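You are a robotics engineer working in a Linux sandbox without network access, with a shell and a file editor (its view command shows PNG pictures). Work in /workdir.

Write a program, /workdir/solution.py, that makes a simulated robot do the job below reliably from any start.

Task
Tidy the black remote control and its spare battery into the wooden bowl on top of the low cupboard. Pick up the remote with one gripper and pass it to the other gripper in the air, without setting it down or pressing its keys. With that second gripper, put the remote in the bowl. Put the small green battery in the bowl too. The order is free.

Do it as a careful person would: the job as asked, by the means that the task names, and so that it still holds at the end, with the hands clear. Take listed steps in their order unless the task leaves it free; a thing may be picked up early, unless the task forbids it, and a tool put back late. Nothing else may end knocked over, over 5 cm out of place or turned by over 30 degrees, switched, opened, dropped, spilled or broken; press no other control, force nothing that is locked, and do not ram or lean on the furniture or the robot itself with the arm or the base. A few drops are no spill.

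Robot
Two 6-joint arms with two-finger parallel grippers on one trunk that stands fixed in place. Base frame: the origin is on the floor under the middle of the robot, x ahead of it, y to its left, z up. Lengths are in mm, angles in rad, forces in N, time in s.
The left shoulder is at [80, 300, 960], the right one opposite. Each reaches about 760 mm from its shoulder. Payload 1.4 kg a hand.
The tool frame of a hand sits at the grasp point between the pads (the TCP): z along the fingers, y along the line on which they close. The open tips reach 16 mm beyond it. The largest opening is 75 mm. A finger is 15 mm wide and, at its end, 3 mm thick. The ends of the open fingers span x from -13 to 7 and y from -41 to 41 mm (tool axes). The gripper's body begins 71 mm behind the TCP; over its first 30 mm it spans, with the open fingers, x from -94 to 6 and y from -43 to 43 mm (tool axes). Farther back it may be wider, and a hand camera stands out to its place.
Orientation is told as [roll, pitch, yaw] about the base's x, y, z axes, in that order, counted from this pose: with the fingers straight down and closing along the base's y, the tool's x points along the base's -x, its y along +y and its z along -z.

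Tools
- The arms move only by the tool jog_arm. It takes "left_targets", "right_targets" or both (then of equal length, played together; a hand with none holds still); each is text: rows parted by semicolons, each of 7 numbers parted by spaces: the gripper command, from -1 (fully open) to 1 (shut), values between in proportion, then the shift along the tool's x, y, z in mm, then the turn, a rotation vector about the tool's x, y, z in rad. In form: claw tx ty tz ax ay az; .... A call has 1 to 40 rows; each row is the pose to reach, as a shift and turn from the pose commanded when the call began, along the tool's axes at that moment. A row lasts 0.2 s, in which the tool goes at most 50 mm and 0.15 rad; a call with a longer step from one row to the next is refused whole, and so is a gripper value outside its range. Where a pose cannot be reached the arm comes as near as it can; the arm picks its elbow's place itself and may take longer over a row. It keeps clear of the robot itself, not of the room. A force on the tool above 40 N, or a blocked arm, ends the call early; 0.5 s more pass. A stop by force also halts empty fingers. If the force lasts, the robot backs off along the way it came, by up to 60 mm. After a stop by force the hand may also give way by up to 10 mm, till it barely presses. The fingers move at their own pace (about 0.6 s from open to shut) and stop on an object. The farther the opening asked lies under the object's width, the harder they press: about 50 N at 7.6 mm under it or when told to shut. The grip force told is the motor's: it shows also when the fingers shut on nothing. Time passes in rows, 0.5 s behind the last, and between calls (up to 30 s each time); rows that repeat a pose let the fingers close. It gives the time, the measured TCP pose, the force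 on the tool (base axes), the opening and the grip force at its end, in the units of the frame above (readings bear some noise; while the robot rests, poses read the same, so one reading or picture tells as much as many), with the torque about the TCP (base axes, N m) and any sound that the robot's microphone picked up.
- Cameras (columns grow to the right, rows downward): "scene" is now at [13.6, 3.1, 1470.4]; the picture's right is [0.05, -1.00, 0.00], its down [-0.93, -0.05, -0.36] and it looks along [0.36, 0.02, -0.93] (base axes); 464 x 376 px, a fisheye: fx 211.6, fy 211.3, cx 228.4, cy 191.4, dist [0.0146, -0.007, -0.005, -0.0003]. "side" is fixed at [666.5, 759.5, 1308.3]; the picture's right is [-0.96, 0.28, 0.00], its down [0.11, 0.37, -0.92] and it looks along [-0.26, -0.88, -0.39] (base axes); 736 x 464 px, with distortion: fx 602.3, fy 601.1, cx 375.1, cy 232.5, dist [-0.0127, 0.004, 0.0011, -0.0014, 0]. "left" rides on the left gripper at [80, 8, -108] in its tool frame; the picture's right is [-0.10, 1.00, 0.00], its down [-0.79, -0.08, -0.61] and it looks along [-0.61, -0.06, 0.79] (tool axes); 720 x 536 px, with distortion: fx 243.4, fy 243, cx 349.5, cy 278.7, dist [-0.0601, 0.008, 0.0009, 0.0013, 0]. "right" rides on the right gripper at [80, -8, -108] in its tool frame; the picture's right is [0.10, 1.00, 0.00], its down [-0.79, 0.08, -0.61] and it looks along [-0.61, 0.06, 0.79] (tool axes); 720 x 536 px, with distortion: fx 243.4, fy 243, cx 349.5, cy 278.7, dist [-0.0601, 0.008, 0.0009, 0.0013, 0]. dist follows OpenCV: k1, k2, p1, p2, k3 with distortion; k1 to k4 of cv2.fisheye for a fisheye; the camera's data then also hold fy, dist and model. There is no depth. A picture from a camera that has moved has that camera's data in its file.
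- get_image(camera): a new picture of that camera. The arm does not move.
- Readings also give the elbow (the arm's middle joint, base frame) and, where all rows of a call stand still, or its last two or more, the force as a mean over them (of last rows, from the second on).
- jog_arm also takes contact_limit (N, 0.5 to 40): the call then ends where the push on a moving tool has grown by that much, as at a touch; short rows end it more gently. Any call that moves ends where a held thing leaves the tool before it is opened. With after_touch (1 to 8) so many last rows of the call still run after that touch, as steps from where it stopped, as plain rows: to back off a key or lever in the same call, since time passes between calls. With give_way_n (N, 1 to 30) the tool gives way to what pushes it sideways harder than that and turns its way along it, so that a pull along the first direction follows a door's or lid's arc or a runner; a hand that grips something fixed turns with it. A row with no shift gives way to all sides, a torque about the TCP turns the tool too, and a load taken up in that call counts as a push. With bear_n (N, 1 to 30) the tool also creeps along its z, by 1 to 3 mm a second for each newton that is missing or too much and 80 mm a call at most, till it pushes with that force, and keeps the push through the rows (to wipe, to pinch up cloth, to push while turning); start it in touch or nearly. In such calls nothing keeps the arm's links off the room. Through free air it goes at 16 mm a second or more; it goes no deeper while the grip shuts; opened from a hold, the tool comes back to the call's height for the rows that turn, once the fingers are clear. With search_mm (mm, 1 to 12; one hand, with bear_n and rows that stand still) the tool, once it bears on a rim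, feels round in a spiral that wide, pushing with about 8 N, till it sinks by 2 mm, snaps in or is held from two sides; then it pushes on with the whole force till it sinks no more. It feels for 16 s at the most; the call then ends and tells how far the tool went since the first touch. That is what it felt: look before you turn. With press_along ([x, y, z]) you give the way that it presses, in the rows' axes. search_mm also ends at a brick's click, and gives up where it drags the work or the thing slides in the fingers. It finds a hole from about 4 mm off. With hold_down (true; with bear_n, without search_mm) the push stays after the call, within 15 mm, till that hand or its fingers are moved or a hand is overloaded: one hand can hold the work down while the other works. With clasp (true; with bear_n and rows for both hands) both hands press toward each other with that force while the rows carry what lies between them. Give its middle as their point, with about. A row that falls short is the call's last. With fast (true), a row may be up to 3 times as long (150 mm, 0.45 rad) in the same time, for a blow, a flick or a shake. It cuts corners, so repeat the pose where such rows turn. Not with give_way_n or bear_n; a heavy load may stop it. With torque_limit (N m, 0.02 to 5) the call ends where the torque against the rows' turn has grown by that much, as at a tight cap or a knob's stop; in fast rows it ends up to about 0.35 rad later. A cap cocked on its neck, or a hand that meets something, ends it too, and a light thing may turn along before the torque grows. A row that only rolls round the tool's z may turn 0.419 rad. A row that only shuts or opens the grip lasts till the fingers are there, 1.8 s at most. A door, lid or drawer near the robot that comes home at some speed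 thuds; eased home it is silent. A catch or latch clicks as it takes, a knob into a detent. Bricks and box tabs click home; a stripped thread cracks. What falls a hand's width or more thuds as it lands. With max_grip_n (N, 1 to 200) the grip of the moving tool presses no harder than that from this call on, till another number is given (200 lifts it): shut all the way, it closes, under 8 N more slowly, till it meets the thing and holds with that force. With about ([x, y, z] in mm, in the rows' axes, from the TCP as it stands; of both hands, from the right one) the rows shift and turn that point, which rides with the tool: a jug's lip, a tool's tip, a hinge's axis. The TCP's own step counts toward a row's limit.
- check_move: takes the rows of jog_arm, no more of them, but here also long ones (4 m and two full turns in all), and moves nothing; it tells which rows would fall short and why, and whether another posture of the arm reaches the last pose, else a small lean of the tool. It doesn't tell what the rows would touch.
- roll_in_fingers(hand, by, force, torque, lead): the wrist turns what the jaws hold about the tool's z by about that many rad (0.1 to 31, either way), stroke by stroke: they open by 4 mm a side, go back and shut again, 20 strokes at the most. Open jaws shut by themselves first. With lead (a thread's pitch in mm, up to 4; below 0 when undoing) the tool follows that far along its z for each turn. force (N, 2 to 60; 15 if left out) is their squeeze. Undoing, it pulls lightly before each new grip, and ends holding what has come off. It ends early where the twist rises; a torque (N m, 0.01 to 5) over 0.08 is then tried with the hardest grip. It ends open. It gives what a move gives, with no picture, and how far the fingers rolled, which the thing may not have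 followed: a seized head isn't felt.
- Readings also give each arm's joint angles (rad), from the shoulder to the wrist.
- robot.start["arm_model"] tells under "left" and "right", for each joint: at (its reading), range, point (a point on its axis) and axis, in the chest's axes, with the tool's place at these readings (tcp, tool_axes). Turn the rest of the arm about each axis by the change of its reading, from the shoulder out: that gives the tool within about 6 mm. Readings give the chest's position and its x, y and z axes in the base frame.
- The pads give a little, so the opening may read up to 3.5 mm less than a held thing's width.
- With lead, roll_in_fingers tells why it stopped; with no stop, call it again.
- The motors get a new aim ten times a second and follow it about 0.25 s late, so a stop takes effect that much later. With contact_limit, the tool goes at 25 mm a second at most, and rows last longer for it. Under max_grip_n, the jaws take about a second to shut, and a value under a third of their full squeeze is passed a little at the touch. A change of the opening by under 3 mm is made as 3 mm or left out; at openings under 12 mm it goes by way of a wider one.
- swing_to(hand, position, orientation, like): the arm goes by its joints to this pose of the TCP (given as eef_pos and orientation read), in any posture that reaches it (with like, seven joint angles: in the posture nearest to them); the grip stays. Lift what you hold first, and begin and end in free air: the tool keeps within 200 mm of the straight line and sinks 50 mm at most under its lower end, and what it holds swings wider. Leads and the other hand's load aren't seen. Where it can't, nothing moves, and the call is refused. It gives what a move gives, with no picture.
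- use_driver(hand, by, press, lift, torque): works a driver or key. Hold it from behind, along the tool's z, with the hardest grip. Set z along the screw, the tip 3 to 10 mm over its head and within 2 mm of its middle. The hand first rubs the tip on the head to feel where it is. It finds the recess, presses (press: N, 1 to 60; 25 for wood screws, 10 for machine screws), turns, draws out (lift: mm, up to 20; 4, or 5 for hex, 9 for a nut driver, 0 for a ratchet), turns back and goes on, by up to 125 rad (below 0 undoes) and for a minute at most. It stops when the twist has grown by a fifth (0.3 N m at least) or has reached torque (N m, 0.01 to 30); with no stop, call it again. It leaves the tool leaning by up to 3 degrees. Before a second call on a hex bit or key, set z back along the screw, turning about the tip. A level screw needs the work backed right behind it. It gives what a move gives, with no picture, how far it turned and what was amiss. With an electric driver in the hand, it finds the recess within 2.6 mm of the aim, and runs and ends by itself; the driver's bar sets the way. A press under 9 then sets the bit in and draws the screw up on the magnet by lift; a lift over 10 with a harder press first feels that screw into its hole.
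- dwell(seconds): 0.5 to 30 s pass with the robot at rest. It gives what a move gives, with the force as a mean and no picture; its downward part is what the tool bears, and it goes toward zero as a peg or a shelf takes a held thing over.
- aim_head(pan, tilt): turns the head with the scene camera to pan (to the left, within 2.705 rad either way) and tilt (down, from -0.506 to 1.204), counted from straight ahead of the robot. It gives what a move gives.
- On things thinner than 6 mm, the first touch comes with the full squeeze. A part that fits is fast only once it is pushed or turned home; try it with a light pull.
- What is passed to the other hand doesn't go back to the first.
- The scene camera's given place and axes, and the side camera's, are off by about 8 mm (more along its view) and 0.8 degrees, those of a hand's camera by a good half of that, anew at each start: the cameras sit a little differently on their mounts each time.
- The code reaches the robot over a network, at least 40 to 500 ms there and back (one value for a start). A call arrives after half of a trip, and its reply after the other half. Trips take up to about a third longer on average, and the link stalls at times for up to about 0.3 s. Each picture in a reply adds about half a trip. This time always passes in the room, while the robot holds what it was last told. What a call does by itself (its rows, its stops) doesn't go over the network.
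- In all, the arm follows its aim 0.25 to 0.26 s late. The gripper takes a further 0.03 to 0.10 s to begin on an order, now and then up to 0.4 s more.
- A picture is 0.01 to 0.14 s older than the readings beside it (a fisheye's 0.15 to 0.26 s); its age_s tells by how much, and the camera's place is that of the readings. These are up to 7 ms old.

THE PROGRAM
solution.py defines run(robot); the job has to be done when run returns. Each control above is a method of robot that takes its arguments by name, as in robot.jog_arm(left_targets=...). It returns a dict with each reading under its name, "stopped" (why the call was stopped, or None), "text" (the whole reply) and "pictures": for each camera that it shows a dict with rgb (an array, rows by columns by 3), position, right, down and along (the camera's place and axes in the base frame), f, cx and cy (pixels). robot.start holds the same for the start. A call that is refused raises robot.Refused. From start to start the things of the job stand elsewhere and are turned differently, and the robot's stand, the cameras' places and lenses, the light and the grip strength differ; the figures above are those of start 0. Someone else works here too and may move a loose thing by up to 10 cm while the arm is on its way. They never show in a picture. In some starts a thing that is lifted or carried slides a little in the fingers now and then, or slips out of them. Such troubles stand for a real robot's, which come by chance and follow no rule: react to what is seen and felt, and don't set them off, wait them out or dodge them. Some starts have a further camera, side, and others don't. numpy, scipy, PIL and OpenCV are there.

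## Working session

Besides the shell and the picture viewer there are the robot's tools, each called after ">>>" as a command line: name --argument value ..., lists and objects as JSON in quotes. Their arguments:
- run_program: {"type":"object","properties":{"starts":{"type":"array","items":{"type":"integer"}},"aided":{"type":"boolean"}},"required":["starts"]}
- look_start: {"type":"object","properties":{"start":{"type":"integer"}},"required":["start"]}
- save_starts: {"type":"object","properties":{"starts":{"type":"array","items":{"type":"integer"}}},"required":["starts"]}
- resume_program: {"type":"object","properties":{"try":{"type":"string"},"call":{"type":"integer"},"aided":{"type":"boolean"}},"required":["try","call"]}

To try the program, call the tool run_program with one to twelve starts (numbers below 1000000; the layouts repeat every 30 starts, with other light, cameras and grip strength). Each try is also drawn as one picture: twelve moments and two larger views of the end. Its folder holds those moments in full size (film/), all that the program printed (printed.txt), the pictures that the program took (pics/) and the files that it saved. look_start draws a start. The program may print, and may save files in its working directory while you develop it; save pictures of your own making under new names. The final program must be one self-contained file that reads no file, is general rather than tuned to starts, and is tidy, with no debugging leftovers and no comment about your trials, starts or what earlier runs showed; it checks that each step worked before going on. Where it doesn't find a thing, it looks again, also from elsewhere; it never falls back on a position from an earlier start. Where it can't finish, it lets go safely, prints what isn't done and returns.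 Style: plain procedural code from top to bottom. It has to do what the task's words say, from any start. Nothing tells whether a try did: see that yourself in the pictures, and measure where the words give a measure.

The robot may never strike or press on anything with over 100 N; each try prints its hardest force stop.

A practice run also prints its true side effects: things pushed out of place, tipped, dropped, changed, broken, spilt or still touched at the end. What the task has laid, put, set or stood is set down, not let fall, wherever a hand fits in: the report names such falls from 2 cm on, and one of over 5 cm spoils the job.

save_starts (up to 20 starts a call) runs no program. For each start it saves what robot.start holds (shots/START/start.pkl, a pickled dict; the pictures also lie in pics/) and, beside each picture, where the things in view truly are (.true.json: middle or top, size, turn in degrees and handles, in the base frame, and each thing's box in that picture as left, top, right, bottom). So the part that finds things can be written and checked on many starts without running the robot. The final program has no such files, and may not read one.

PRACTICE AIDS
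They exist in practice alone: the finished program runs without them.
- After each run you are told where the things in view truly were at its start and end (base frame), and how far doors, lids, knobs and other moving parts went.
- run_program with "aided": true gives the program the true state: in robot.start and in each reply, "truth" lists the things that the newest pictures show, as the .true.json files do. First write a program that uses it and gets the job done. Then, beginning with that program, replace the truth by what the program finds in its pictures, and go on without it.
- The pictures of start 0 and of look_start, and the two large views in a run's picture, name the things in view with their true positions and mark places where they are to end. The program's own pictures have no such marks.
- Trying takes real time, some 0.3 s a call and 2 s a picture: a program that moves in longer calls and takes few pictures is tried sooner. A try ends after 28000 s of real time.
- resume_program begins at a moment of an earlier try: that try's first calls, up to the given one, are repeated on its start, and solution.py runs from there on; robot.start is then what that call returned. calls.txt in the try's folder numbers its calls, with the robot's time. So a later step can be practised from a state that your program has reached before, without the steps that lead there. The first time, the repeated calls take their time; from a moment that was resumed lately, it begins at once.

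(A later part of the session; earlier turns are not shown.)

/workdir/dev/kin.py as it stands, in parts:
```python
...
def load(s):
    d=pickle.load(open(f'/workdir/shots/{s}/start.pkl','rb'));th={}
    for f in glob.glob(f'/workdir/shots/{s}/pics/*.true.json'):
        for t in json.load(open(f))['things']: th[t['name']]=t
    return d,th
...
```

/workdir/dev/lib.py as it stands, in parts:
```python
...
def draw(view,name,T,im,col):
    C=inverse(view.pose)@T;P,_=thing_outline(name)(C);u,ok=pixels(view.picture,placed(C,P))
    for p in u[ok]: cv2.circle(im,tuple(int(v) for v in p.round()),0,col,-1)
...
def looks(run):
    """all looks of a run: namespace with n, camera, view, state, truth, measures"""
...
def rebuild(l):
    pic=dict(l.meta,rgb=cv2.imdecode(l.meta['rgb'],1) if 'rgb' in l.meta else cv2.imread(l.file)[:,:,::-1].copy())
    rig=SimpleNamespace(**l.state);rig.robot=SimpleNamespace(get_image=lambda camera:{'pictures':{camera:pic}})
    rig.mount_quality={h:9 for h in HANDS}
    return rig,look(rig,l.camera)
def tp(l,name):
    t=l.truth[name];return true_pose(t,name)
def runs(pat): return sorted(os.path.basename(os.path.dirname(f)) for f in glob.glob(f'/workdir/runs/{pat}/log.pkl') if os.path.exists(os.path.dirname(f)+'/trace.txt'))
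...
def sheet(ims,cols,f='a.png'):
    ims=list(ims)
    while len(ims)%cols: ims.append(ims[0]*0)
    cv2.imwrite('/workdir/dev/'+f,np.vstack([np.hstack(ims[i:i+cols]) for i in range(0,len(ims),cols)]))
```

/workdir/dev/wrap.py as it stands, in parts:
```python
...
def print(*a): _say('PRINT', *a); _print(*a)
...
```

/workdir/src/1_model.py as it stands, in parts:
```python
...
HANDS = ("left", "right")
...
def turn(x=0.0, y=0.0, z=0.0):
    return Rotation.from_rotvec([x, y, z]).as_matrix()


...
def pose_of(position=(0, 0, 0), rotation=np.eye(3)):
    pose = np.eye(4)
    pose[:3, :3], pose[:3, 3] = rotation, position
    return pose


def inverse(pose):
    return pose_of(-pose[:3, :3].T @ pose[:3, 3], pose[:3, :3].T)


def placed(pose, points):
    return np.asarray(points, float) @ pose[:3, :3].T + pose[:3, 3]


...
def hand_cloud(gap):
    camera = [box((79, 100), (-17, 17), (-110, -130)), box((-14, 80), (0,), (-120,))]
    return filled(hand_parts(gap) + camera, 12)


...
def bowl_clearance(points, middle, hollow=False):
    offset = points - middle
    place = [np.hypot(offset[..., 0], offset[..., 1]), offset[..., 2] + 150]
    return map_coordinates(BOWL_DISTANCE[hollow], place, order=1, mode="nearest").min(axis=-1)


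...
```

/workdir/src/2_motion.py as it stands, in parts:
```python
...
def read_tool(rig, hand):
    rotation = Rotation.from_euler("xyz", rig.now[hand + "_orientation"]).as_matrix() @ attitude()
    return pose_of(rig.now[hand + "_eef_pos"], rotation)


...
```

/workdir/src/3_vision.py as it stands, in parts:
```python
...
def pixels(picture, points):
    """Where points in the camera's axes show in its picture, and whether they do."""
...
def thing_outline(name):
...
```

```bash
cd /workdir; cut -c1-200 runs/012_start42/trace.txt | head -30; echo; cut -c1-170 runs/012_start49/trace.txt | sed -n '/PICK right remote/,$p'; cat runs/012_start42/calls.txt | cut -c1-200 | tail -8
```

```text
#0 0s   calibrate left 1.00 [  80.1   12.3 -101.9]
#0 0s   calibrate right 0.95 [  81.3   -8.8 -103.9]
#1 3s     move left (306 300 995 y-1 p-0.4 r0.3) err [-1.4 -0.3  0.4] 0.2deg F [-2.1  0.1 -2.7] gap 75.0
#2 5s     move right (397 -302 995 y-0 p-0.3 r0.1) err [-0.8  0.2  0.4] 0.1deg F [-4.8 -0.3 -2.7] gap 75.0
#4 8s     move left (310 400 989 y20 p-8.1 r-0.1) err [-0.1  0.5 -0.7] 0.2deg F [4.3 1.2 1.7] gap 75.0
#6 11s     move right (309 -399 990 y-20 p-7.9 r0.1) err [-0.8  1.2 -0.5] 0.2deg F [ 3.  -0.8  2.5] gap 75.0
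#9 14s   measure remote (582 -170 809 y62 p0.0 r0.0) found 1.00 true [567, -178, 809] y241 t0
#9 14s   measure battery (427 53 807 y50 p0.0 r0.0) found 1.00 true [415, 40, 807] y229 t0
#9 14s   measure bowl (522 202 910 y0 p-0.0 r0.0) found 0.84 true [505, 187, 855] y270 t0
#9 14s PICK left battery
#10 18s     open left 75 gap 75.0 force 0.0 z 989
#11 24s     move left (417 43 921 y-130 p17.5 r1.2) err [-0.4  0.6 26.8] 2.8deg F [ 0.4 -6.8 12. ] gap 75.0
#12 24s   measure battery (427 53 807 y50 p0.0 r0.0) found 0.00 true [415, 40, 807] y229 t0
#12 24s PRINT Setback with the battery: the battery is not where it was
#12 24s RECOVER
#13 24s REFUSED jog_arm row 1 steps farther than a row can; nothing moved
#13 24s CRASH Traceback (most recent call last):
  File "solution.py", line 1049, in run
    step(rig)
    ~~~~^^^^^
  File "solution.py", line 998, in battery_step
    fetch(rig, min(HANDS, key=lambda hand: (plan_grip(rig, hand, "battery")[0] + 5 * (hand == rig.giver),
    ~~~~~^^^^^^^^^^^^^^^^^^^^^^^^^^^^^^^^^^^^^^^^^^^^^^^^^^^^^^^^^^^^^^^^^^^^^^^^^^^^^^^^^^^^^^^^^^^^^^^^
                                            np.linalg.norm(place - SHOULDER[hand]))), "battery")
                                            ^^^^^^^^^^^^^^^^^^^^^^^^^^^^^^^^^^^^^^^^^^^^^^^^^^^^
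  File "solution.py", line 990, in fetch
    pick(rig, hand, name)
    ~~~~^^^^^^^^^^^^^^^^^
  File "solution.py", line 1101, in g
    r = f(*a, **k)

#27 48s PICK right remote
#28 48s     open right 75 gap 75.1 force 0.0 z 989
#29 52s     move right (424 -281 889 y61 p-37.8 r0.5) err [-1.7  0.8 -2.3] 0.4deg F [ 1.6 -2.5  1.9] gap 75.1
#30 52s   calibrate right 0.98 [  80.4   -3.  -107.6]
#30 52s   measure remote (466 -188 802 y63 p-1.4 r1.1) found 0.99 true [462, -203, 809] y62 t0
#30 52s   measure remote (466 -188 802 y63 p-1.4 r1.2) found 0.99 true [462, -203, 809] y62 t0
#31 54s     move right (425 -265 843 y61 p-39.1 r1.9) err [-1.2 -0.3 -0.8] 0.4deg F [ 2.2 -1.   1.5] gap 75.1
#32 54s   measure remote (467 -191 806 y62 p-1.5 r1.5) found 0.97 true [462, -203, 809] y62 t0
#32 54s   measure remote (467 -190 806 y62 p-1.5 r1.6) found 0.97 true [462, -203, 809] y62 t0
#33 56s     open right 75 gap 75.1 force 0.1 z 842
#34 57s     move right (432 -256 816 y61 p-39.6 r2.2) err [-0.3  0.1  0.4] 0.3deg F [-1.6 -2.5  4.8] gap 74.9
#35 58s     move right (433 -256 815 y61 p-40.2 r2.2) err [ 0.  -0.3 11.9] 0.8deg F [-4.  -2.  11.5] gap 74.5
#36 60s     open right 0 gap 47.5 force 52.7 z 815
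#37 62s     move right (423 -274 858 y60 p-39.8 r2.5) err [-3.5 -2.  -3.7] 1.1deg F [ 0.8  0.6 -3.4] gap 47.5
#37 62s PASS_REMOTE
#38 62s   measure remote (455 -211 847 y63 p0.5 r2.1) found 0.89 true [451, -219, 849] y62 t1
#39 65s     move right (450 -160 893 y95 p-39.5 r0.2) err [ 0.  -1.5 -1.9] 1.0deg F [-3.6 -0.7 -1.5] gap 47.5
#40 66s     open left 75 gap 75.1 force 0.1 z 989
#41 70s     move left (438 -18 962 y-84 p-26.4 r-0.3) err [ 1.8 -1.8  1.1] 0.6deg F [-9.7  6.8 -4.4] gap 75.1
#42 70s   measure remote (445 -102 875 y97 p2.0 r0.5) found 1.00 true [443, -99, 883] y95 t2
#43 72s     move left (436 -37 910 y-83 p-27.0 r-0.8) err [-1.2  0.3 -1.4] 0.2deg F [-4.2  3.8  0. ] gap 75.1
#44 72s   measure remote (444 -105 877 y97 p1.7 r0.0) found 1.00 true [444, -99, 883] y95 t2
#45 75s     move left (436 -49 875 y-83 p-26.4 r-0.4) err [-1.5 -0.4 -2. ] 0.5deg F [-1.5  0.3  1.4] gap 75.1
#46 76s     open left 0 gap 47.5 force 52.9 z 873
#47 77s     open right 75 gap 75.1 force 0.1 z 894
#48 79s     move right (450 -178 946 y94 p-40.2 r1.0) err [-0.9  0.1 -5. ] 0.6deg F [ 0.2 -0.1 -2.6] gap 75.1
#49 83s     move right (312 -401 990 y-20 p-8.4 r-0.1) err [ 1.7 -1.   0.1] 0.4deg F [ 4.  -0.8  0.4] gap 75.1
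#49 83s LAY_IN_BOWL left remote
#50 83s   measure remote (444 -130 876 y97 p-1.5 r-11.6) found 0.91 true [442, -99, 882] y95 t2
#50 83s PRINT Setback with the remote: the bowl is out of reach
#50 83s RECOVER
#51 86s     move left (434 -45 945 y-82 p-25.2 r-1.3) err [-2.   3.5 -5. ] 1.3deg F [-8.2  6.1 -4.4] gap 47.5
#51 86s LAY_IN_BOWL left remote
#52 86s   measure remote (442 -121 948 y97 p-2.5 r-12.0) found 0.84 true [440, -97, 954] y95 t1
#52 86s PRINT Setback with the remote: the bowl is out of reach
#52 86s RECOVER
#52 86s LAY_IN_BOWL left remote
#53 86s   measure remote (442 -120 948 y97 p-2.7 r-11.1) found 0.86 true [440, -97, 954] y95 t1
#53 86s PRINT Setback with the remote: the bowl is out of reach
#53 86s RECOVER
#53 86s LAY_IN_BOWL left remote
#54 86s   measure remote (442 -120 948 y97 p-2.7 r-11.7) found 0.88 true [440, -97, 954] y95 t1
#54 86s PRINT Setback with the remote: the bowl is out of reach
#54 86s RECOVER
#54 86s LAY_IN_BOWL left remote
#55 86s   measure remote (441 -119 949 y97 p-2.9 r-12.4) found 0.83 true [440, -97, 954] y95 t1
#55 86s PRINT Setback with the remote: the bowl is out of reach
#55 86s RECOVER
#56 96s     move left (306 398 988 y20 p-6.8 r0.2) err [-3.9 -2.1 -1.7] 1.2deg F [ 2.1  0.1 -0.7] gap 47.5
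#56 96s PRINT Not done: the remote is not in the bowl.
#56 96s PRINT The battery is in the bowl.
5 9.2 s swing_to
6 11.2 s jog_arm
7 12.8 s aim_head
8 14.3 s dwell
9 14.8 s get_image
10 17.6 s jog_arm
11 24.0 s jog_arm
12 24.5 s get_image
```

View /workdir/runs/012_start42/film.png

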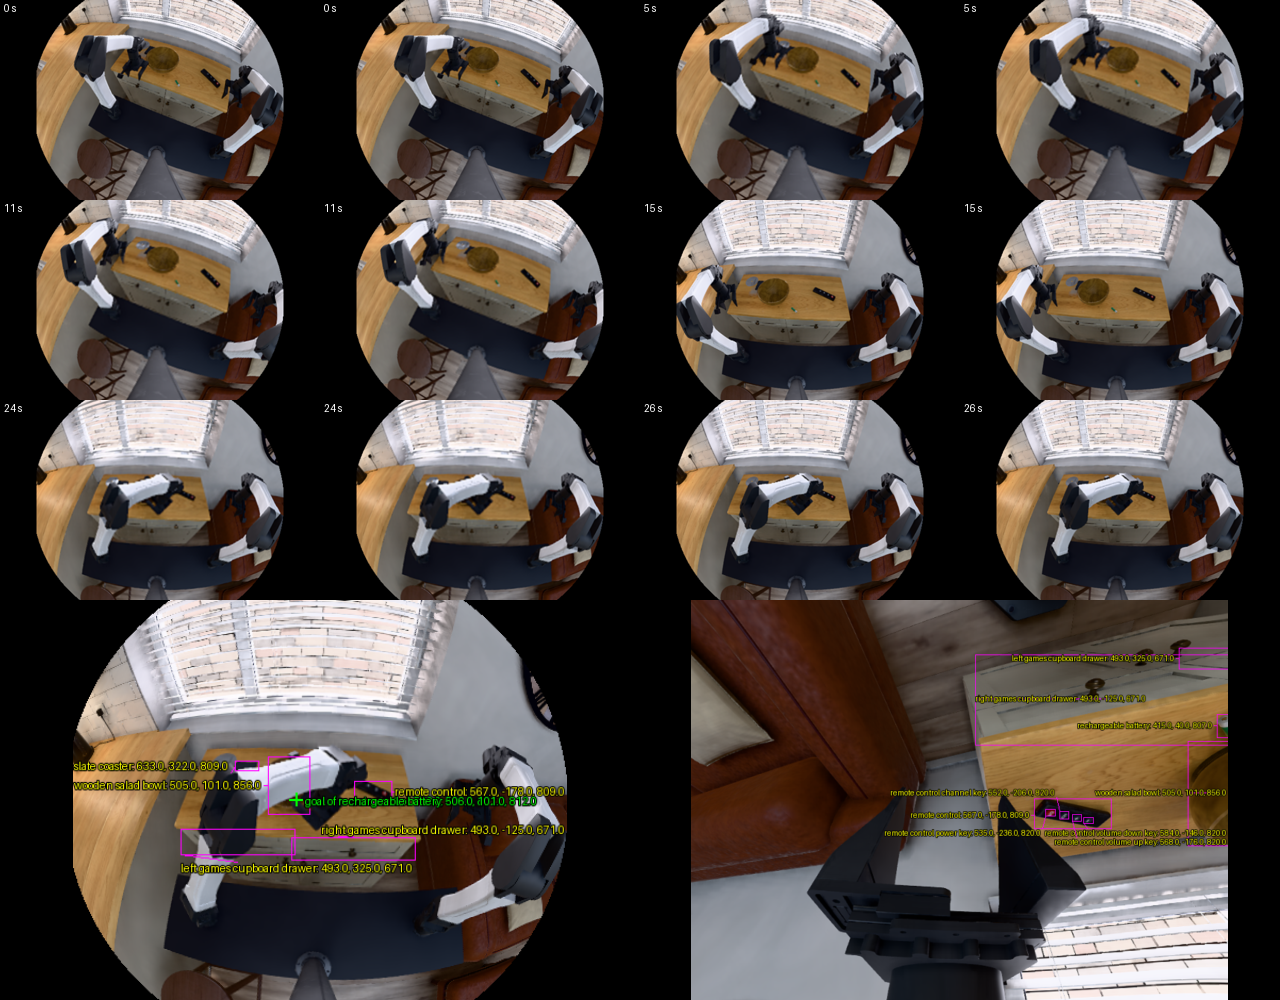

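```bash
cd /workdir; cat dev/lib.py; for s in 36 37 48; do echo == $s; grep -E "bowl|PICK|PRINT|PASS" runs/012_start$s/trace.txt | cut -c1-150; done
```

```text
import kin,time,pickle,glob
for f in sorted(glob.glob('/workdir/src/[0-9]_*.py')): exec(compile(open(f).read(),f,'exec'))
np.set_printoptions(precision=1,suppress=True,linewidth=170)
def true_pose(t,name):
    c=np.array(t['centre'],float)
    if name=='bowl': return pose_of(c+[0,0,55])
    return pose_of(c,turn(z=(t['yaw']+90)*DEG))
NAMES={'remote':'remote control','battery':'rechargeable battery','bowl':'wooden salad bowl'}
def err(T,G):
    a=np.degrees(np.arctan2(T[1,0],T[0,0])-np.arctan2(G[1,0],G[0,0]));return np.r_[T[:3,3]-G[:3,3],(a+90)%180-90,np.degrees(T[:2,2])]
def fake(d):
    rb=SimpleNamespace(get_image=lambda camera:{'pictures':d['pictures']})
    return SimpleNamespace(robot=rb,now=d,mount={},mount_quality={h:-1 for h in HANDS})
def draw(view,name,T,im,col):
    C=inverse(view.pose)@T;P,_=thing_outline(name)(C);u,ok=pixels(view.picture,placed(C,P))
    for p in u[ok]: cv2.circle(im,tuple(int(v) for v in p.round()),0,col,-1)
import os
def looks(run):
    """all looks of a run: namespace with n, camera, view, state, truth, measures"""
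    L=pickle.load(open(f'/workdir/runs/{run}/log.pkl','rb'));out=[]
    for e in L:
        if e[0]=='look':
            out.append(SimpleNamespace(run=run,n=e[1],camera=e[2],meta=e[3],pose=e[4],state=e[5],truth=e[6],measures=[]))
        elif e[0]=='measure': out[-1].measures.append(e[2:])
    for cam in ('scene','left','right'):
        fs=sorted(glob.glob(f'/workdir/runs/{run}/pics/*_{cam}.png'))[1:]
        for l,f in zip([l for l in out if l.camera==cam],fs): l.file=f
    return [l for l in out if 'rgb' in l.meta or hasattr(l,'file')]
def rebuild(l):
    pic=dict(l.meta,rgb=cv2.imdecode(l.meta['rgb'],1) if 'rgb' in l.meta else cv2.imread(l.file)[:,:,::-1].copy())
    rig=SimpleNamespace(**l.state);rig.robot=SimpleNamespace(get_image=lambda camera:{'pictures':{camera:pic}})
    rig.mount_quality={h:9 for h in HANDS}
    return rig,look(rig,l.camera)
def tp(l,name):
    t=l.truth[name];return true_pose(t,name)
def runs(pat): return sorted(os.path.basename(os.path.dirname(f)) for f in glob.glob(f'/workdir/runs/{pat}/log.pkl') if os.path.exists(os.path.dirname(f)+'/trace.txt'))
def classes(view,h,cell=2.0):
    f=top_view(view,h,cell);im=np.zeros(f.shown.shape+(3,),np.uint8);im[f.shown]=90
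    for k,c in (('wood',(0,160,255)),('bowl',(0,80,120)),('remote',(255,0,0)),('battery',(0,255,0))): im[getattr(f,k)]=c
    return im[::-1,::-1]
def crop(v,name,T,half=50,size=300,im=None):
    im=v.picture['rgb'][:,:,::-1] if im is None else im
    C=inverse(v.pose)@T;P,_=thing_outline(name)(C);u,ok=pixels(v.picture,placed(C,P));c=u.mean(0)
    k=size/(2*half);M=np.array([[k,0,size/2-k*c[0]],[0,k,size/2-k*c[1]]])
    o=cv2.warpAffine(np.ascontiguousarray(im),M,(size,size),flags=cv2.INTER_CUBIC)
    for p,h in zip(u,sample(v.hidden,u)): cv2.circle(o,tuple(int(x) for x in (p*k+M[:,2]).round()),1,(255,0,255) if h<.5 else (255,255,0),-1)
    return o
def sheet(ims,cols,f='a.png'):
    ims=list(ims)
    while len(ims)%cols: ims.append(ims[0]*0)
    cv2.imwrite('/workdir/dev/'+f,np.vstack([np.hstack(ims[i:i+cols]) for i in range(0,len(ims),cols)]))
== 36
#9 14s   measure bowl (501 156 902 y-0 p0.0 r-0.0) found 1.00 true [486, 155, 855] y-22 t0
#9 14s PICK left battery
#21 45s   measure bowl (537 185 913 y0 p-0.5 r-1.1) found 0.86 true [537, 187, 855] y-22 t0
#21 45s   measure bowl (526 180 903 y0 p-8.2 r-0.5) found 0.21 true [537, 187, 855] y-22 t0
#23 50s   measure bowl (538 186 912 y0 p-1.4 r-0.8) found 0.87 true [537, 187, 855] y-22 t0
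#23 50s   measure bowl (538 186 912 y0 p-1.3 r-0.9) found 0.86 true [537, 187, 855] y-22 t0
#28 60s   in_bowl battery True true [534, 173, 815] y236 t16
#29 64s PICK right remote
#39 79s PASS_REMOTE
#54 113s   measure bowl (539 186 915 y0 p-1.0 r-1.3) found 0.89 true [537, 187, 855] y-22 t0
#54 113s   measure bowl (539 186 915 y0 p-1.1 r-1.4) found 0.89 true [537, 187, 855] y-22 t0
#59 121s   in_bowl remote True true [535, 191, 882] y-43 t11
#60 124s PRINT The remote is in the bowl.
#60 124s PRINT The battery is in the bowl.
== 37
#9 13s   measure bowl (474 213 911 y-0 p-0.0 r0.0) found 0.81 true [450, 221, 855] y-82 t0
#9 13s PICK left battery
#21 37s   measure bowl (428 155 909 y0 p1.0 r1.8) found 0.45 true [429, 151, 855] y-82 t0
#21 37s   measure bowl (472 232 911 y0 p0.8 r1.0) found 0.04 true [429, 151, 855] y-82 t0
#21 37s PRINT Setback with the battery: the bowl is not where it was
#25 46s   measure bowl (440 140 922 y0 p-0.0 r0.0) found 0.99 true [429, 151, 855] y-82 t0
#27 52s   measure bowl (427 157 910 y-0 p1.8 r-0.0) found 0.68 true [429, 151, 855] y-82 t0
#27 52s   measure bowl (418 158 915 y-0 p-1.1 r3.2) found 0.65 true [429, 151, 855] y-82 t0
#32 61s   in_bowl battery True true [420, 159, 815] y-65 t0
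#33 64s PICK right remote
#43 78s PASS_REMOTE
#59 117s   measure bowl (430 160 911 y0 p1.7 r1.8) found 0.96 true [429, 151, 855] y-82 t0
#59 117s   measure bowl (430 160 911 y-0 p1.7 r1.8) found 0.96 true [429, 151, 855] y-82 t0
#64 124s   in_bowl remote True true [424, 148, 882] y58 t14
#65 128s PRINT The remote is in the bowl.
#65 128s PRINT The battery is in the bowl.
== 48
#9 14s   measure bowl (540 145 909 y0 p0.0 r0.0) found 0.84 true [551, 134, 855] y173 t0
#9 14s PICK left battery
#21 40s   measure bowl (516 121 909 y0 p1.0 r0.2) found 0.00 true [604, 49, 855] y176 t0
#21 40s PRINT Setback with the battery: the bowl is not where it was
#25 48s   measure bowl (593 61 908 y-0 p0.0 r-0.0) found 0.97 true [604, 49, 855] y176 t0
#27 55s   measure bowl (607 40 920 y0 p-0.4 r-3.4) found 0.69 true [604, 49, 855] y176 t0
#27 55s   measure bowl (607 40 912 y-0 p3.0 r-0.5) found 0.56 true [604, 49, 855] y176 t0
#32 64s   in_bowl battery True true [599, 35, 815] y233 t177
#33 69s PICK right remote
#43 84s PASS_REMOTE
#59 124s   measure bowl (609 38 919 y0 p-3.2 r-2.5) found 0.53 true [604, 49, 855] y176 t0
#59 124s   measure bowl (628 33 923 y0 p-1.7 r-1.6) found 0.43 true [604, 49, 855] y176 t0
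#64 133s   in_bowl remote True true [608, 51, 883] y-32 t9
#65 137s PRINT The remote is in the bowl.
#65 137s PRINT The battery is in the bowl.
```

```bash
cd /workdir/dev; cat > t21.py <<'E'
from lib import *
import sys
for run in sys.argv[1:]:
    print('==',run)
    for l in looks(run):
        t=l.truth.get('bowl')
        rig=SimpleNamespace(**l.state)
        print(l.n,l.camera,'bowl@',t['n'],np.round(t['centre']),'L',read_tool(rig,'left')[:3,3].round(),'R',read_tool(rig,'right')[:3,3].round())
        if l.n>24: break
E
python t21.py 012_start36 012_start37 012_start48 012_start42 007_start1
cat > t22.py <<'E'
from lib import *
L=pickle.load(open('/workdir/runs/012_start42/log.pkl','rb'))
for e in L:
    if e[0]=='call' and e[1] in (10,11): print(e[1],e[2],e[4]['text'][:900])
ls=looks('012_start42'); rig,v=rebuild(ls[-1]); cv2.imwrite('a.png',v.picture['rgb'][:,:,::-1])
E
python t22.py
```

```text
== 012_start36
9 scene bowl@ 9 [486. 155. 855.] L [308. 403. 988.] R [ 309. -400.  990.]
12 left bowl@ 12 [537. 187. 855.] L [431. -43. 895.] R [ 308. -400.  990.]
14 left bowl@ 14 [537. 187. 855.] L [423. -53. 853.] R [ 308. -400.  990.]
21 left bowl@ 21 [537. 187. 855.] L [493. 158. 960.] R [ 308. -400.  990.]
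23 left bowl@ 23 [537. 187. 855.] L [535. 175. 962.] R [ 308. -400.  990.]
28 left bowl@ 28 [537. 187. 855.] L [533. 176. 980.] R [ 308. -400.  990.]
== 012_start37
9 scene bowl@ 9 [450. 221. 855.] L [308. 404. 990.] R [ 308. -400.  989.]
12 left bowl@ 12 [429. 151. 855.] L [473. -65. 901.] R [ 308. -400.  989.]
14 left bowl@ 14 [429. 151. 855.] L [472. -41. 852.] R [ 308. -400.  989.]
21 left bowl@ 21 [429. 151. 855.] L [473. 220. 957.] R [ 308. -400.  989.]
25 scene bowl@ 25 [429. 151. 855.] L [309. 401. 992.] R [ 307. -400.  989.]
== 012_start48
9 scene bowl@ 9 [551. 134. 855.] L [309. 401. 991.] R [ 309. -400.  990.]
12 left bowl@ 12 [604.  49. 855.] L [408. -29. 894.] R [ 309. -400.  990.]
14 left bowl@ 14 [604.  49. 855.] L [423. -55. 863.] R [ 309. -400.  990.]
21 left bowl@ 21 [604.  49. 855.] L [529. 135. 957.] R [ 309. -400.  989.]
25 scene bowl@ 25 [604.  49. 855.] L [310. 401. 989.] R [ 308. -400.  989.]
== 012_start42
9 scene bowl@ 9 [505. 187. 855.] L [310. 401. 989.] R [ 309. -399.  990.]
12 left bowl@ 12 [505. 101. 856.] L [417.  43. 921.] R [ 309. -399.  989.]
== 007_start1
9 scene bowl@ 9 [530. 235. 855.] L [310. 401. 989.] R [ 309. -400.  990.]
12 left bowl@ 12 [581. 151. 855.] L [431.  33. 894.] R [ 308. -400.  990.]
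14 left bowl@ 14 [581. 151. 855.] L [408.   7. 843.] R [ 308. -400.  990.]
20 left bowl@ 20 [581. 151. 855.] L [562. 249. 957.] R [ 308. -400.  990.]
22 left bowl@ 22 [581. 151. 855.] L [574. 124. 960.] R [ 308. -400.  990.]
29 scene bowl@ 29 [581. 151. 855.] L [309. 401. 990.] R [ 308. -400.  990.]
10 jog_arm time_s: 17.6
left_eef_pos: [309.6, 400.7, 989.1]
left_orientation: [-0.002, -0.141, 0.347]
left_wrist_force: [2.3, 0.2, 1.1]
left_mean force: [1.95, 0.78, 0.66]
left_torque: [0.03, 0.02, 0.02]
left_finger_gap: 75.0
left_grasp_force: 0.0
left_joint angles: [-0.382, 0.026, 0.0, 1.749, 1.227, 1.566, -0.033]
left_elbow: [84.9, 310.1, 1224.0]
right_eef_pos: [309.1, -398.6, 989.5]
right_orientation: [0.002, -0.138, -0.344]
right_wrist_force: [2.8, -1.3, 1.1]
right_mean force: [2.69, -0.73, 1.3]
right_torque: [-0.02, 0.06, 0.01]
right_finger_gap: 75.0
right_grasp_force: 0.1
right_joint angles: [-0.377, 0.024, 0.0, 1.749, 1.23, 1.564, -0.031]
right_elbow: [83.9, -310.0, 1224.0]
left joints allow a turn about the tool's z of: [2.094, -2.094]
chest position: [0.0, -0.1, 960.0]
chest axes: [[1.0, 0.0, 0.0], [0.0, 1.0, 0.0], [0.0, 0.0, 1.0]]
head pan, tilt: [0.052, 0.97]
11 jog_arm time_s: 24.0
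left_eef_pos: [417.2, 43.1, 921.3]
left_orientation: [0.021, 0.306, -2.269]
left_wrist_force: [0.4, -6.8, 12.0]
left_torque: [0.2, 0.25, 0.07]
left_finger_gap: 75.0
left_grasp_force: 0.1
left_joint angles: [0.833, 0.698, 0.0, 1.199, 1.265, 1.876, -1.436]
left_elbow: [187.0, 160.1, 1162.1]
right_eef_pos: [308.9, -398.6, 989.4]
right_orientation: [0.002, -0.138, -0.346]
right_wrist_force: [2.2, -1.2, 1.4]
right_torque: [-0.01, 0.07, -0.02]
right_finger_gap: 75.0
right_grasp_force: 0.1
right_joint angles: [-0.377, 0.023, 0.0, 1.751, 1.23, 1.564, -0.031]
right_elbow: [83.9, -310.0, 1224.0]
left joints allow a turn about the tool's z of: [0.524, -3.665]
chest position: [-0.2, -0.2, 960.0]
chest axes: [[1.0, 0.0, 0.0003], [0.0, 1.0, 0.0001], [-0.0003, -0.0001, 1.0]]
head pan, tilt: [0.052, 0.97]
```

```bash
cd /workdir/dev; cat > t23.py <<'E'
from lib import *
import sys
for run in runs('01[12]*')+['007_start1']:
    L=pickle.load(open(f'/workdir/runs/{run}/log.pkl','rb'))
    ls=looks(run); b0=tp(ls[0],'bowl')[:3,3]; b1=tp(ls[1],'bowl')[:3,3]
    cmd=ls[0].state['command']
    e=[e for e in L if e[0]=='call' and e[1]==11][0]
    k=list(e[3])[0]; hand=k.split('_')[0]
    rows=np.array([[float(v) for v in r.split()] for r in e[3][k].split(';')])
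    T=[cmd[hand]@pose_of(r[1:4],turn(*r[4:])) for r in rows]
    c=[bowl_clearance(placed(t,hand_cloud(75)),b0) for t in T]
    d=[np.linalg.norm(t[:3,3]-b0+[0,0,55]) for t in T]
    print(run,hand,'moved',(b1-b0).round(),'min clearance %.0f'%min(c),'row',np.argmin(c),'of',len(T),'tcp',T[np.argmin(c)][:3,3].round(),'min dist tcp-centre %.0f'%min(d), 'end-batt %.0f'%np.linalg.norm(T[-1][:3,3]-tp(ls[0],'battery')[:3,3]))
E
python t23.py
```

```text
011_start10 right moved [0. 0. 0.] min clearance 62 row 17 of 18 tcp [652. -66. 889.] min dist tcp-centre 221 end-batt 84
011_start2 right moved [0. 0. 0.] min clearance 75 row 12 of 13 tcp [ 537. -164.  893.] min dist tcp-centre 248 end-batt 87
011_start26 left moved [0. 0. 0.] min clearance 43 row 20 of 27 tcp [591.  91. 984.] min dist tcp-centre 143 end-batt 80
011_start27 left moved [0. 0. 0.] min clearance 48 row 14 of 22 tcp [522.  76. 982.] min dist tcp-centre 174 end-batt 80
011_start29 left moved [0. 0. 0.] min clearance 61 row 10 of 23 tcp [533. 222. 990.] min dist tcp-centre 147 end-batt 101
011_start9 right moved [0. 0. 0.] min clearance 170 row 14 of 15 tcp [ 636. -131.  889.] min dist tcp-centre 312 end-batt 93
012_start36 left moved [51. 32.  0.] min clearance 40 row 21 of 28 tcp [459.  32. 969.] min dist tcp-centre 130 end-batt 91
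012_start37 left moved [-21. -70.   0.] min clearance 48 row 15 of 24 tcp [504.  80. 972.] min dist tcp-centre 133 end-batt 90
012_start38 left moved [0. 0. 0.] min clearance 51 row 16 of 25 tcp [510.  37. 981.] min dist tcp-centre 156 end-batt 82
012_start42 left moved [  0. -86.   1.] min clearance 43 row 18 of 26 tcp [435. 129. 970.] min dist tcp-centre 140 end-batt 81
012_start43 left moved [0. 0. 0.] min clearance 44 row 15 of 22 tcp [526. 116. 980.] min dist tcp-centre 148 end-batt 83
012_start44 left moved [0. 0. 0.] min clearance 48 row 10 of 15 tcp [391. 131. 927.] min dist tcp-centre 196 end-batt 87
012_start46 left moved [0. 0. 0.] min clearance 25 row 27 of 28 tcp [515.  23. 898.] min dist tcp-centre 128 end-batt 93
012_start47 left moved [0. 0. 0.] min clearance 32 row 18 of 19 tcp [473.  23. 888.] min dist tcp-centre 141 end-batt 86
012_start48 left moved [ 53. -85.   0.] min clearance 48 row 14 of 21 tcp [440.  57. 974.] min dist tcp-centre 164 end-batt 95
012_start49 left moved [0. 0. 0.] min clearance 30 row 22 of 23 tcp [540. -53. 897.] min dist tcp-centre 151 end-batt 94
012_start50 left moved [0. 0. 0.] min clearance 50 row 13 of 20 tcp [461.  91. 975.] min dist tcp-centre 148 end-batt 92
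012_start51 left moved [0. 0. 0.] min clearance 32 row 15 of 16 tcp [378.  79. 890.] min dist tcp-centre 137 end-batt 83
007_start1 left moved [ 51. -84.   0.] min clearance 49 row 12 of 18 tcp [447.  92. 971.] min dist tcp-centre 161 end-batt 88
```

```bash
cd /workdir/dev; cat > t24.py <<'E'
from lib import *
ims=[]
for run,n in (('012_start49',50),('012_start49',38),('011_start2',56),('012_start48',59)):
    l=[l for l in looks(run) if l.n==n][0]; rig,v=rebuild(l)
    im=(255*(v.picture['rgb'][:,:,::-1]/255.)**0.6).astype(np.uint8).copy()
    m=l.measures[0]; draw(v,m[0],m[1],im,(0,255,0)); draw(v,m[0],m[2],im,(255,0,255))
    ims.append(im)
sheet(ims,2)
E
python t24.py
```

```text
(no output)
```

View /workdir/dev/a.png

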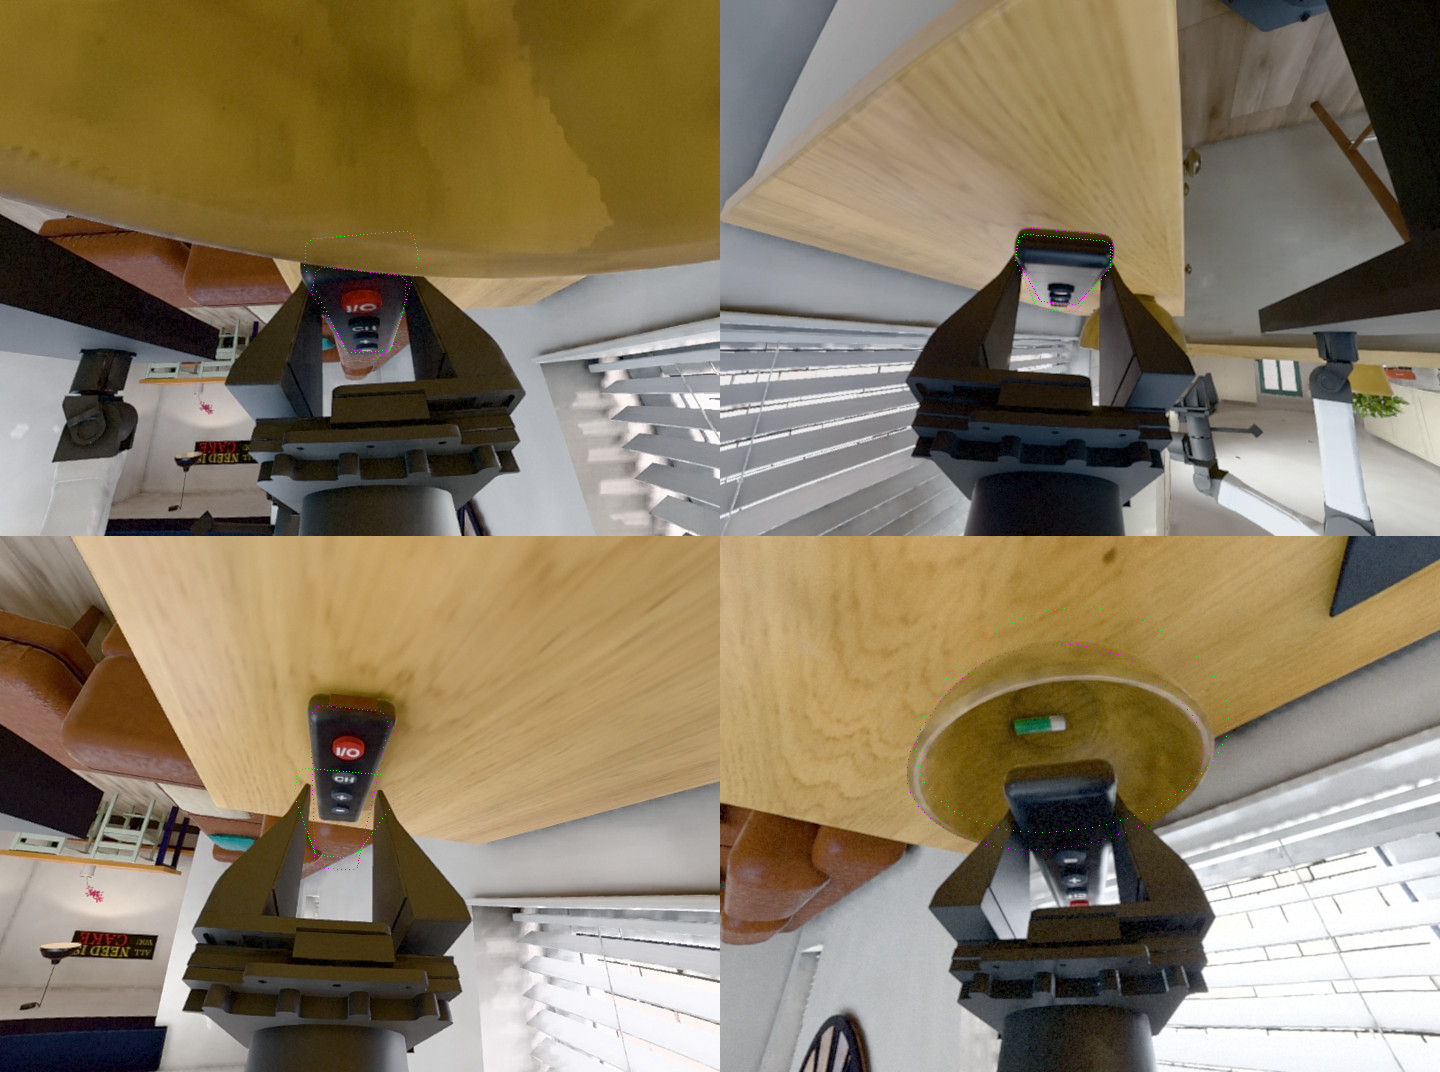

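```bash
cd /workdir/dev; cat > t25.py <<'E'
from lib import *
import sys
for run in runs(sys.argv[1]):
    ls=looks(run); out=[]
    last={}
    for l in ls:
        rig=SimpleNamespace(**l.state)
        for name in ('remote','battery','bowl'):
            t=l.truth.get(name)
            if not t or t['n']!=l.n: continue
            c=np.array(t['centre']); h=next((h for h in HANDS if rig.held[h]==name),None)
            if h: c=placed(inverse(read_tool(rig,h)),c)
            if name in last and last[name][0]==h and np.linalg.norm(c-last[name][1])>(4 if h else 3) and not (not h and name in last and name!='bowl' and l.n-last[name][2]>0 and np.linalg.norm(c[:2]-np.array(l.truth['bowl']['centre'])[:2])<60):
                out.append('%s#%d-%d %s %s'%(name,last[name][2],l.n,h or '',(c-last[name][1]).round().astype(int)))
            last[name]=(h,c,l.n)
    print(run,'; '.join(out))
E
python t25.py '0[01][127]_*'
```

```text
007_start0 remote#43-47 right [-4  8 -7]; remote#55-57 left [-7 -3 -1]
007_start1 bowl#9-12  [ 51 -84   0]; remote#48-52 right [-2 -1 -5]
007_start10 battery#14-23  [85  8  0]
007_start11 remote#49-51 left [ 7 -1 -5]
007_start2 
007_start3 battery#14-24  [-50 -52   0]; remote#49-54 right [-8  0 -2]; remote#62-64 left [ 7  0 -8]
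007_start5 remote#34-38 right [ 4 -1 -3]; remote#46-48 left [-4 -4 -2]
007_start9 battery#14-26  [-188   87    0]
011_start10 battery#14-27  [-186   24    0]; remote#51-60  [-55  -3   0]; remote#83-85 left [ 4 -1 -3]
011_start2 battery#14-27  [-122   59    0]; remote#88-90 left [ 5  0 -5]
011_start26 remote#39-43 right [-2  5 -8]
011_start27 remote#38-42 right [11 -2  2]; remote#50-52 left [-2 -3  2]
011_start29 remote#38-42 right [4 0 3]; remote#50-52 left [-4  0 -4]
011_start9 battery#14-27  [-162   77    0]
012_start36 bowl#9-12  [51 32  0]; remote#40-44 right [-2  1 -7]; remote#52-54 left [-4 -3  1]
012_start37 bowl#9-12  [-21 -70   0]; battery#25-27 left [-2 -5  1]; remote#44-48 right [-6 -3  3]; remote#56-59 left [12  1 -2]
012_start38 remote#38-43 right [ 6  7 -2]; remote#51-53 left [-3 -4 -1]
012_start42 bowl#9-12  [  0 -86   1]
012_start43 remote#50-52 left [-6  0  2]
012_start44 remote#50-52 left [-6 -3  4]
012_start46 remote#39-43 right [8 1 3]
012_start47 remote#38-43 right [ 5  2 -4]; remote#51-53 left [-6 -3  0]
012_start48 bowl#9-12  [ 53 -85   0]; battery#21-25 left [  2 -10  -1]; battery#25-27 left [-8 14  6]; remote#44-49 right [12  5  4]; remote#57-59 left [-3  0  6]
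012_start49 
012_start50 remote#38-42 right [ 4 -1 -2]; remote#50-52 left [-16  -2   0]
012_start51 remote#38-43 right [11  5 -8]
```

```bash
cd /workdir/dev; cat > t26.py <<'E'
from lib import *
rows=[]
for run in runs('01[12]_*')+runs('007_*'):
    for l in looks(run):
        ms=[m for m in l.measures if m[0]=='bowl']
        if l.camera!='scene' and ms:
            m=max(ms,key=lambda m:m[3]); rows.append((m[3],l,m))
rows.sort(key=lambda r:r[0])
print([round(r[0],2) for r in rows])
ims=[]
for f,l,m in rows[:9]:
    rig,v=rebuild(l); im=v.picture['rgb'][:,:,::-1].copy()
    C=inverse(v.pose)@m[2];P,_=thing_outline('bowl')(C);u,ok=pixels(v.picture,placed(C,P))
    for p in u[ok]: cv2.circle(im,tuple(int(x) for x in p.round()),1,(255,0,255),-1)
    cv2.putText(im,'%s #%d %.2f'%(l.run,l.n,f),(5,520),0,0.8,(0,255,0),2)
    ims.append(cv2.resize(im,(540,402),interpolation=cv2.INTER_AREA))
sheet(ims,3)
E
python t26.py
```

```text
[np.float64(0.0), np.float64(0.45), np.float64(0.53), np.float64(0.62), np.float64(0.65), np.float64(0.68), np.float64(0.69), np.float64(0.7), np.float64(0.71), np.float64(0.73), np.float64(0.73), np.float64(0.74), np.float64(0.77), np.float64(0.79), np.float64(0.8), np.float64(0.8), np.float64(0.8), np.float64(0.81), np.float64(0.81), np.float64(0.82), np.float64(0.82), np.float64(0.83), np.float64(0.83), np.float64(0.85), np.float64(0.86), np.float64(0.86), np.float64(0.86), np.float64(0.87), np.float64(0.88), np.float64(0.89), np.float64(0.89), np.float64(0.9), np.float64(0.91), np.float64(0.91), np.float64(0.91), np.float64(0.92), np.float64(0.93), np.float64(0.93), np.float64(0.93), np.float64(0.94), np.float64(0.94), np.float64(0.94), np.float64(0.95), np.float64(0.95), np.float64(0.96), np.float64(0.96), np.float64(0.99), np.float64(1.0),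 np.float64(1.0), np.float64(1.0)]
```

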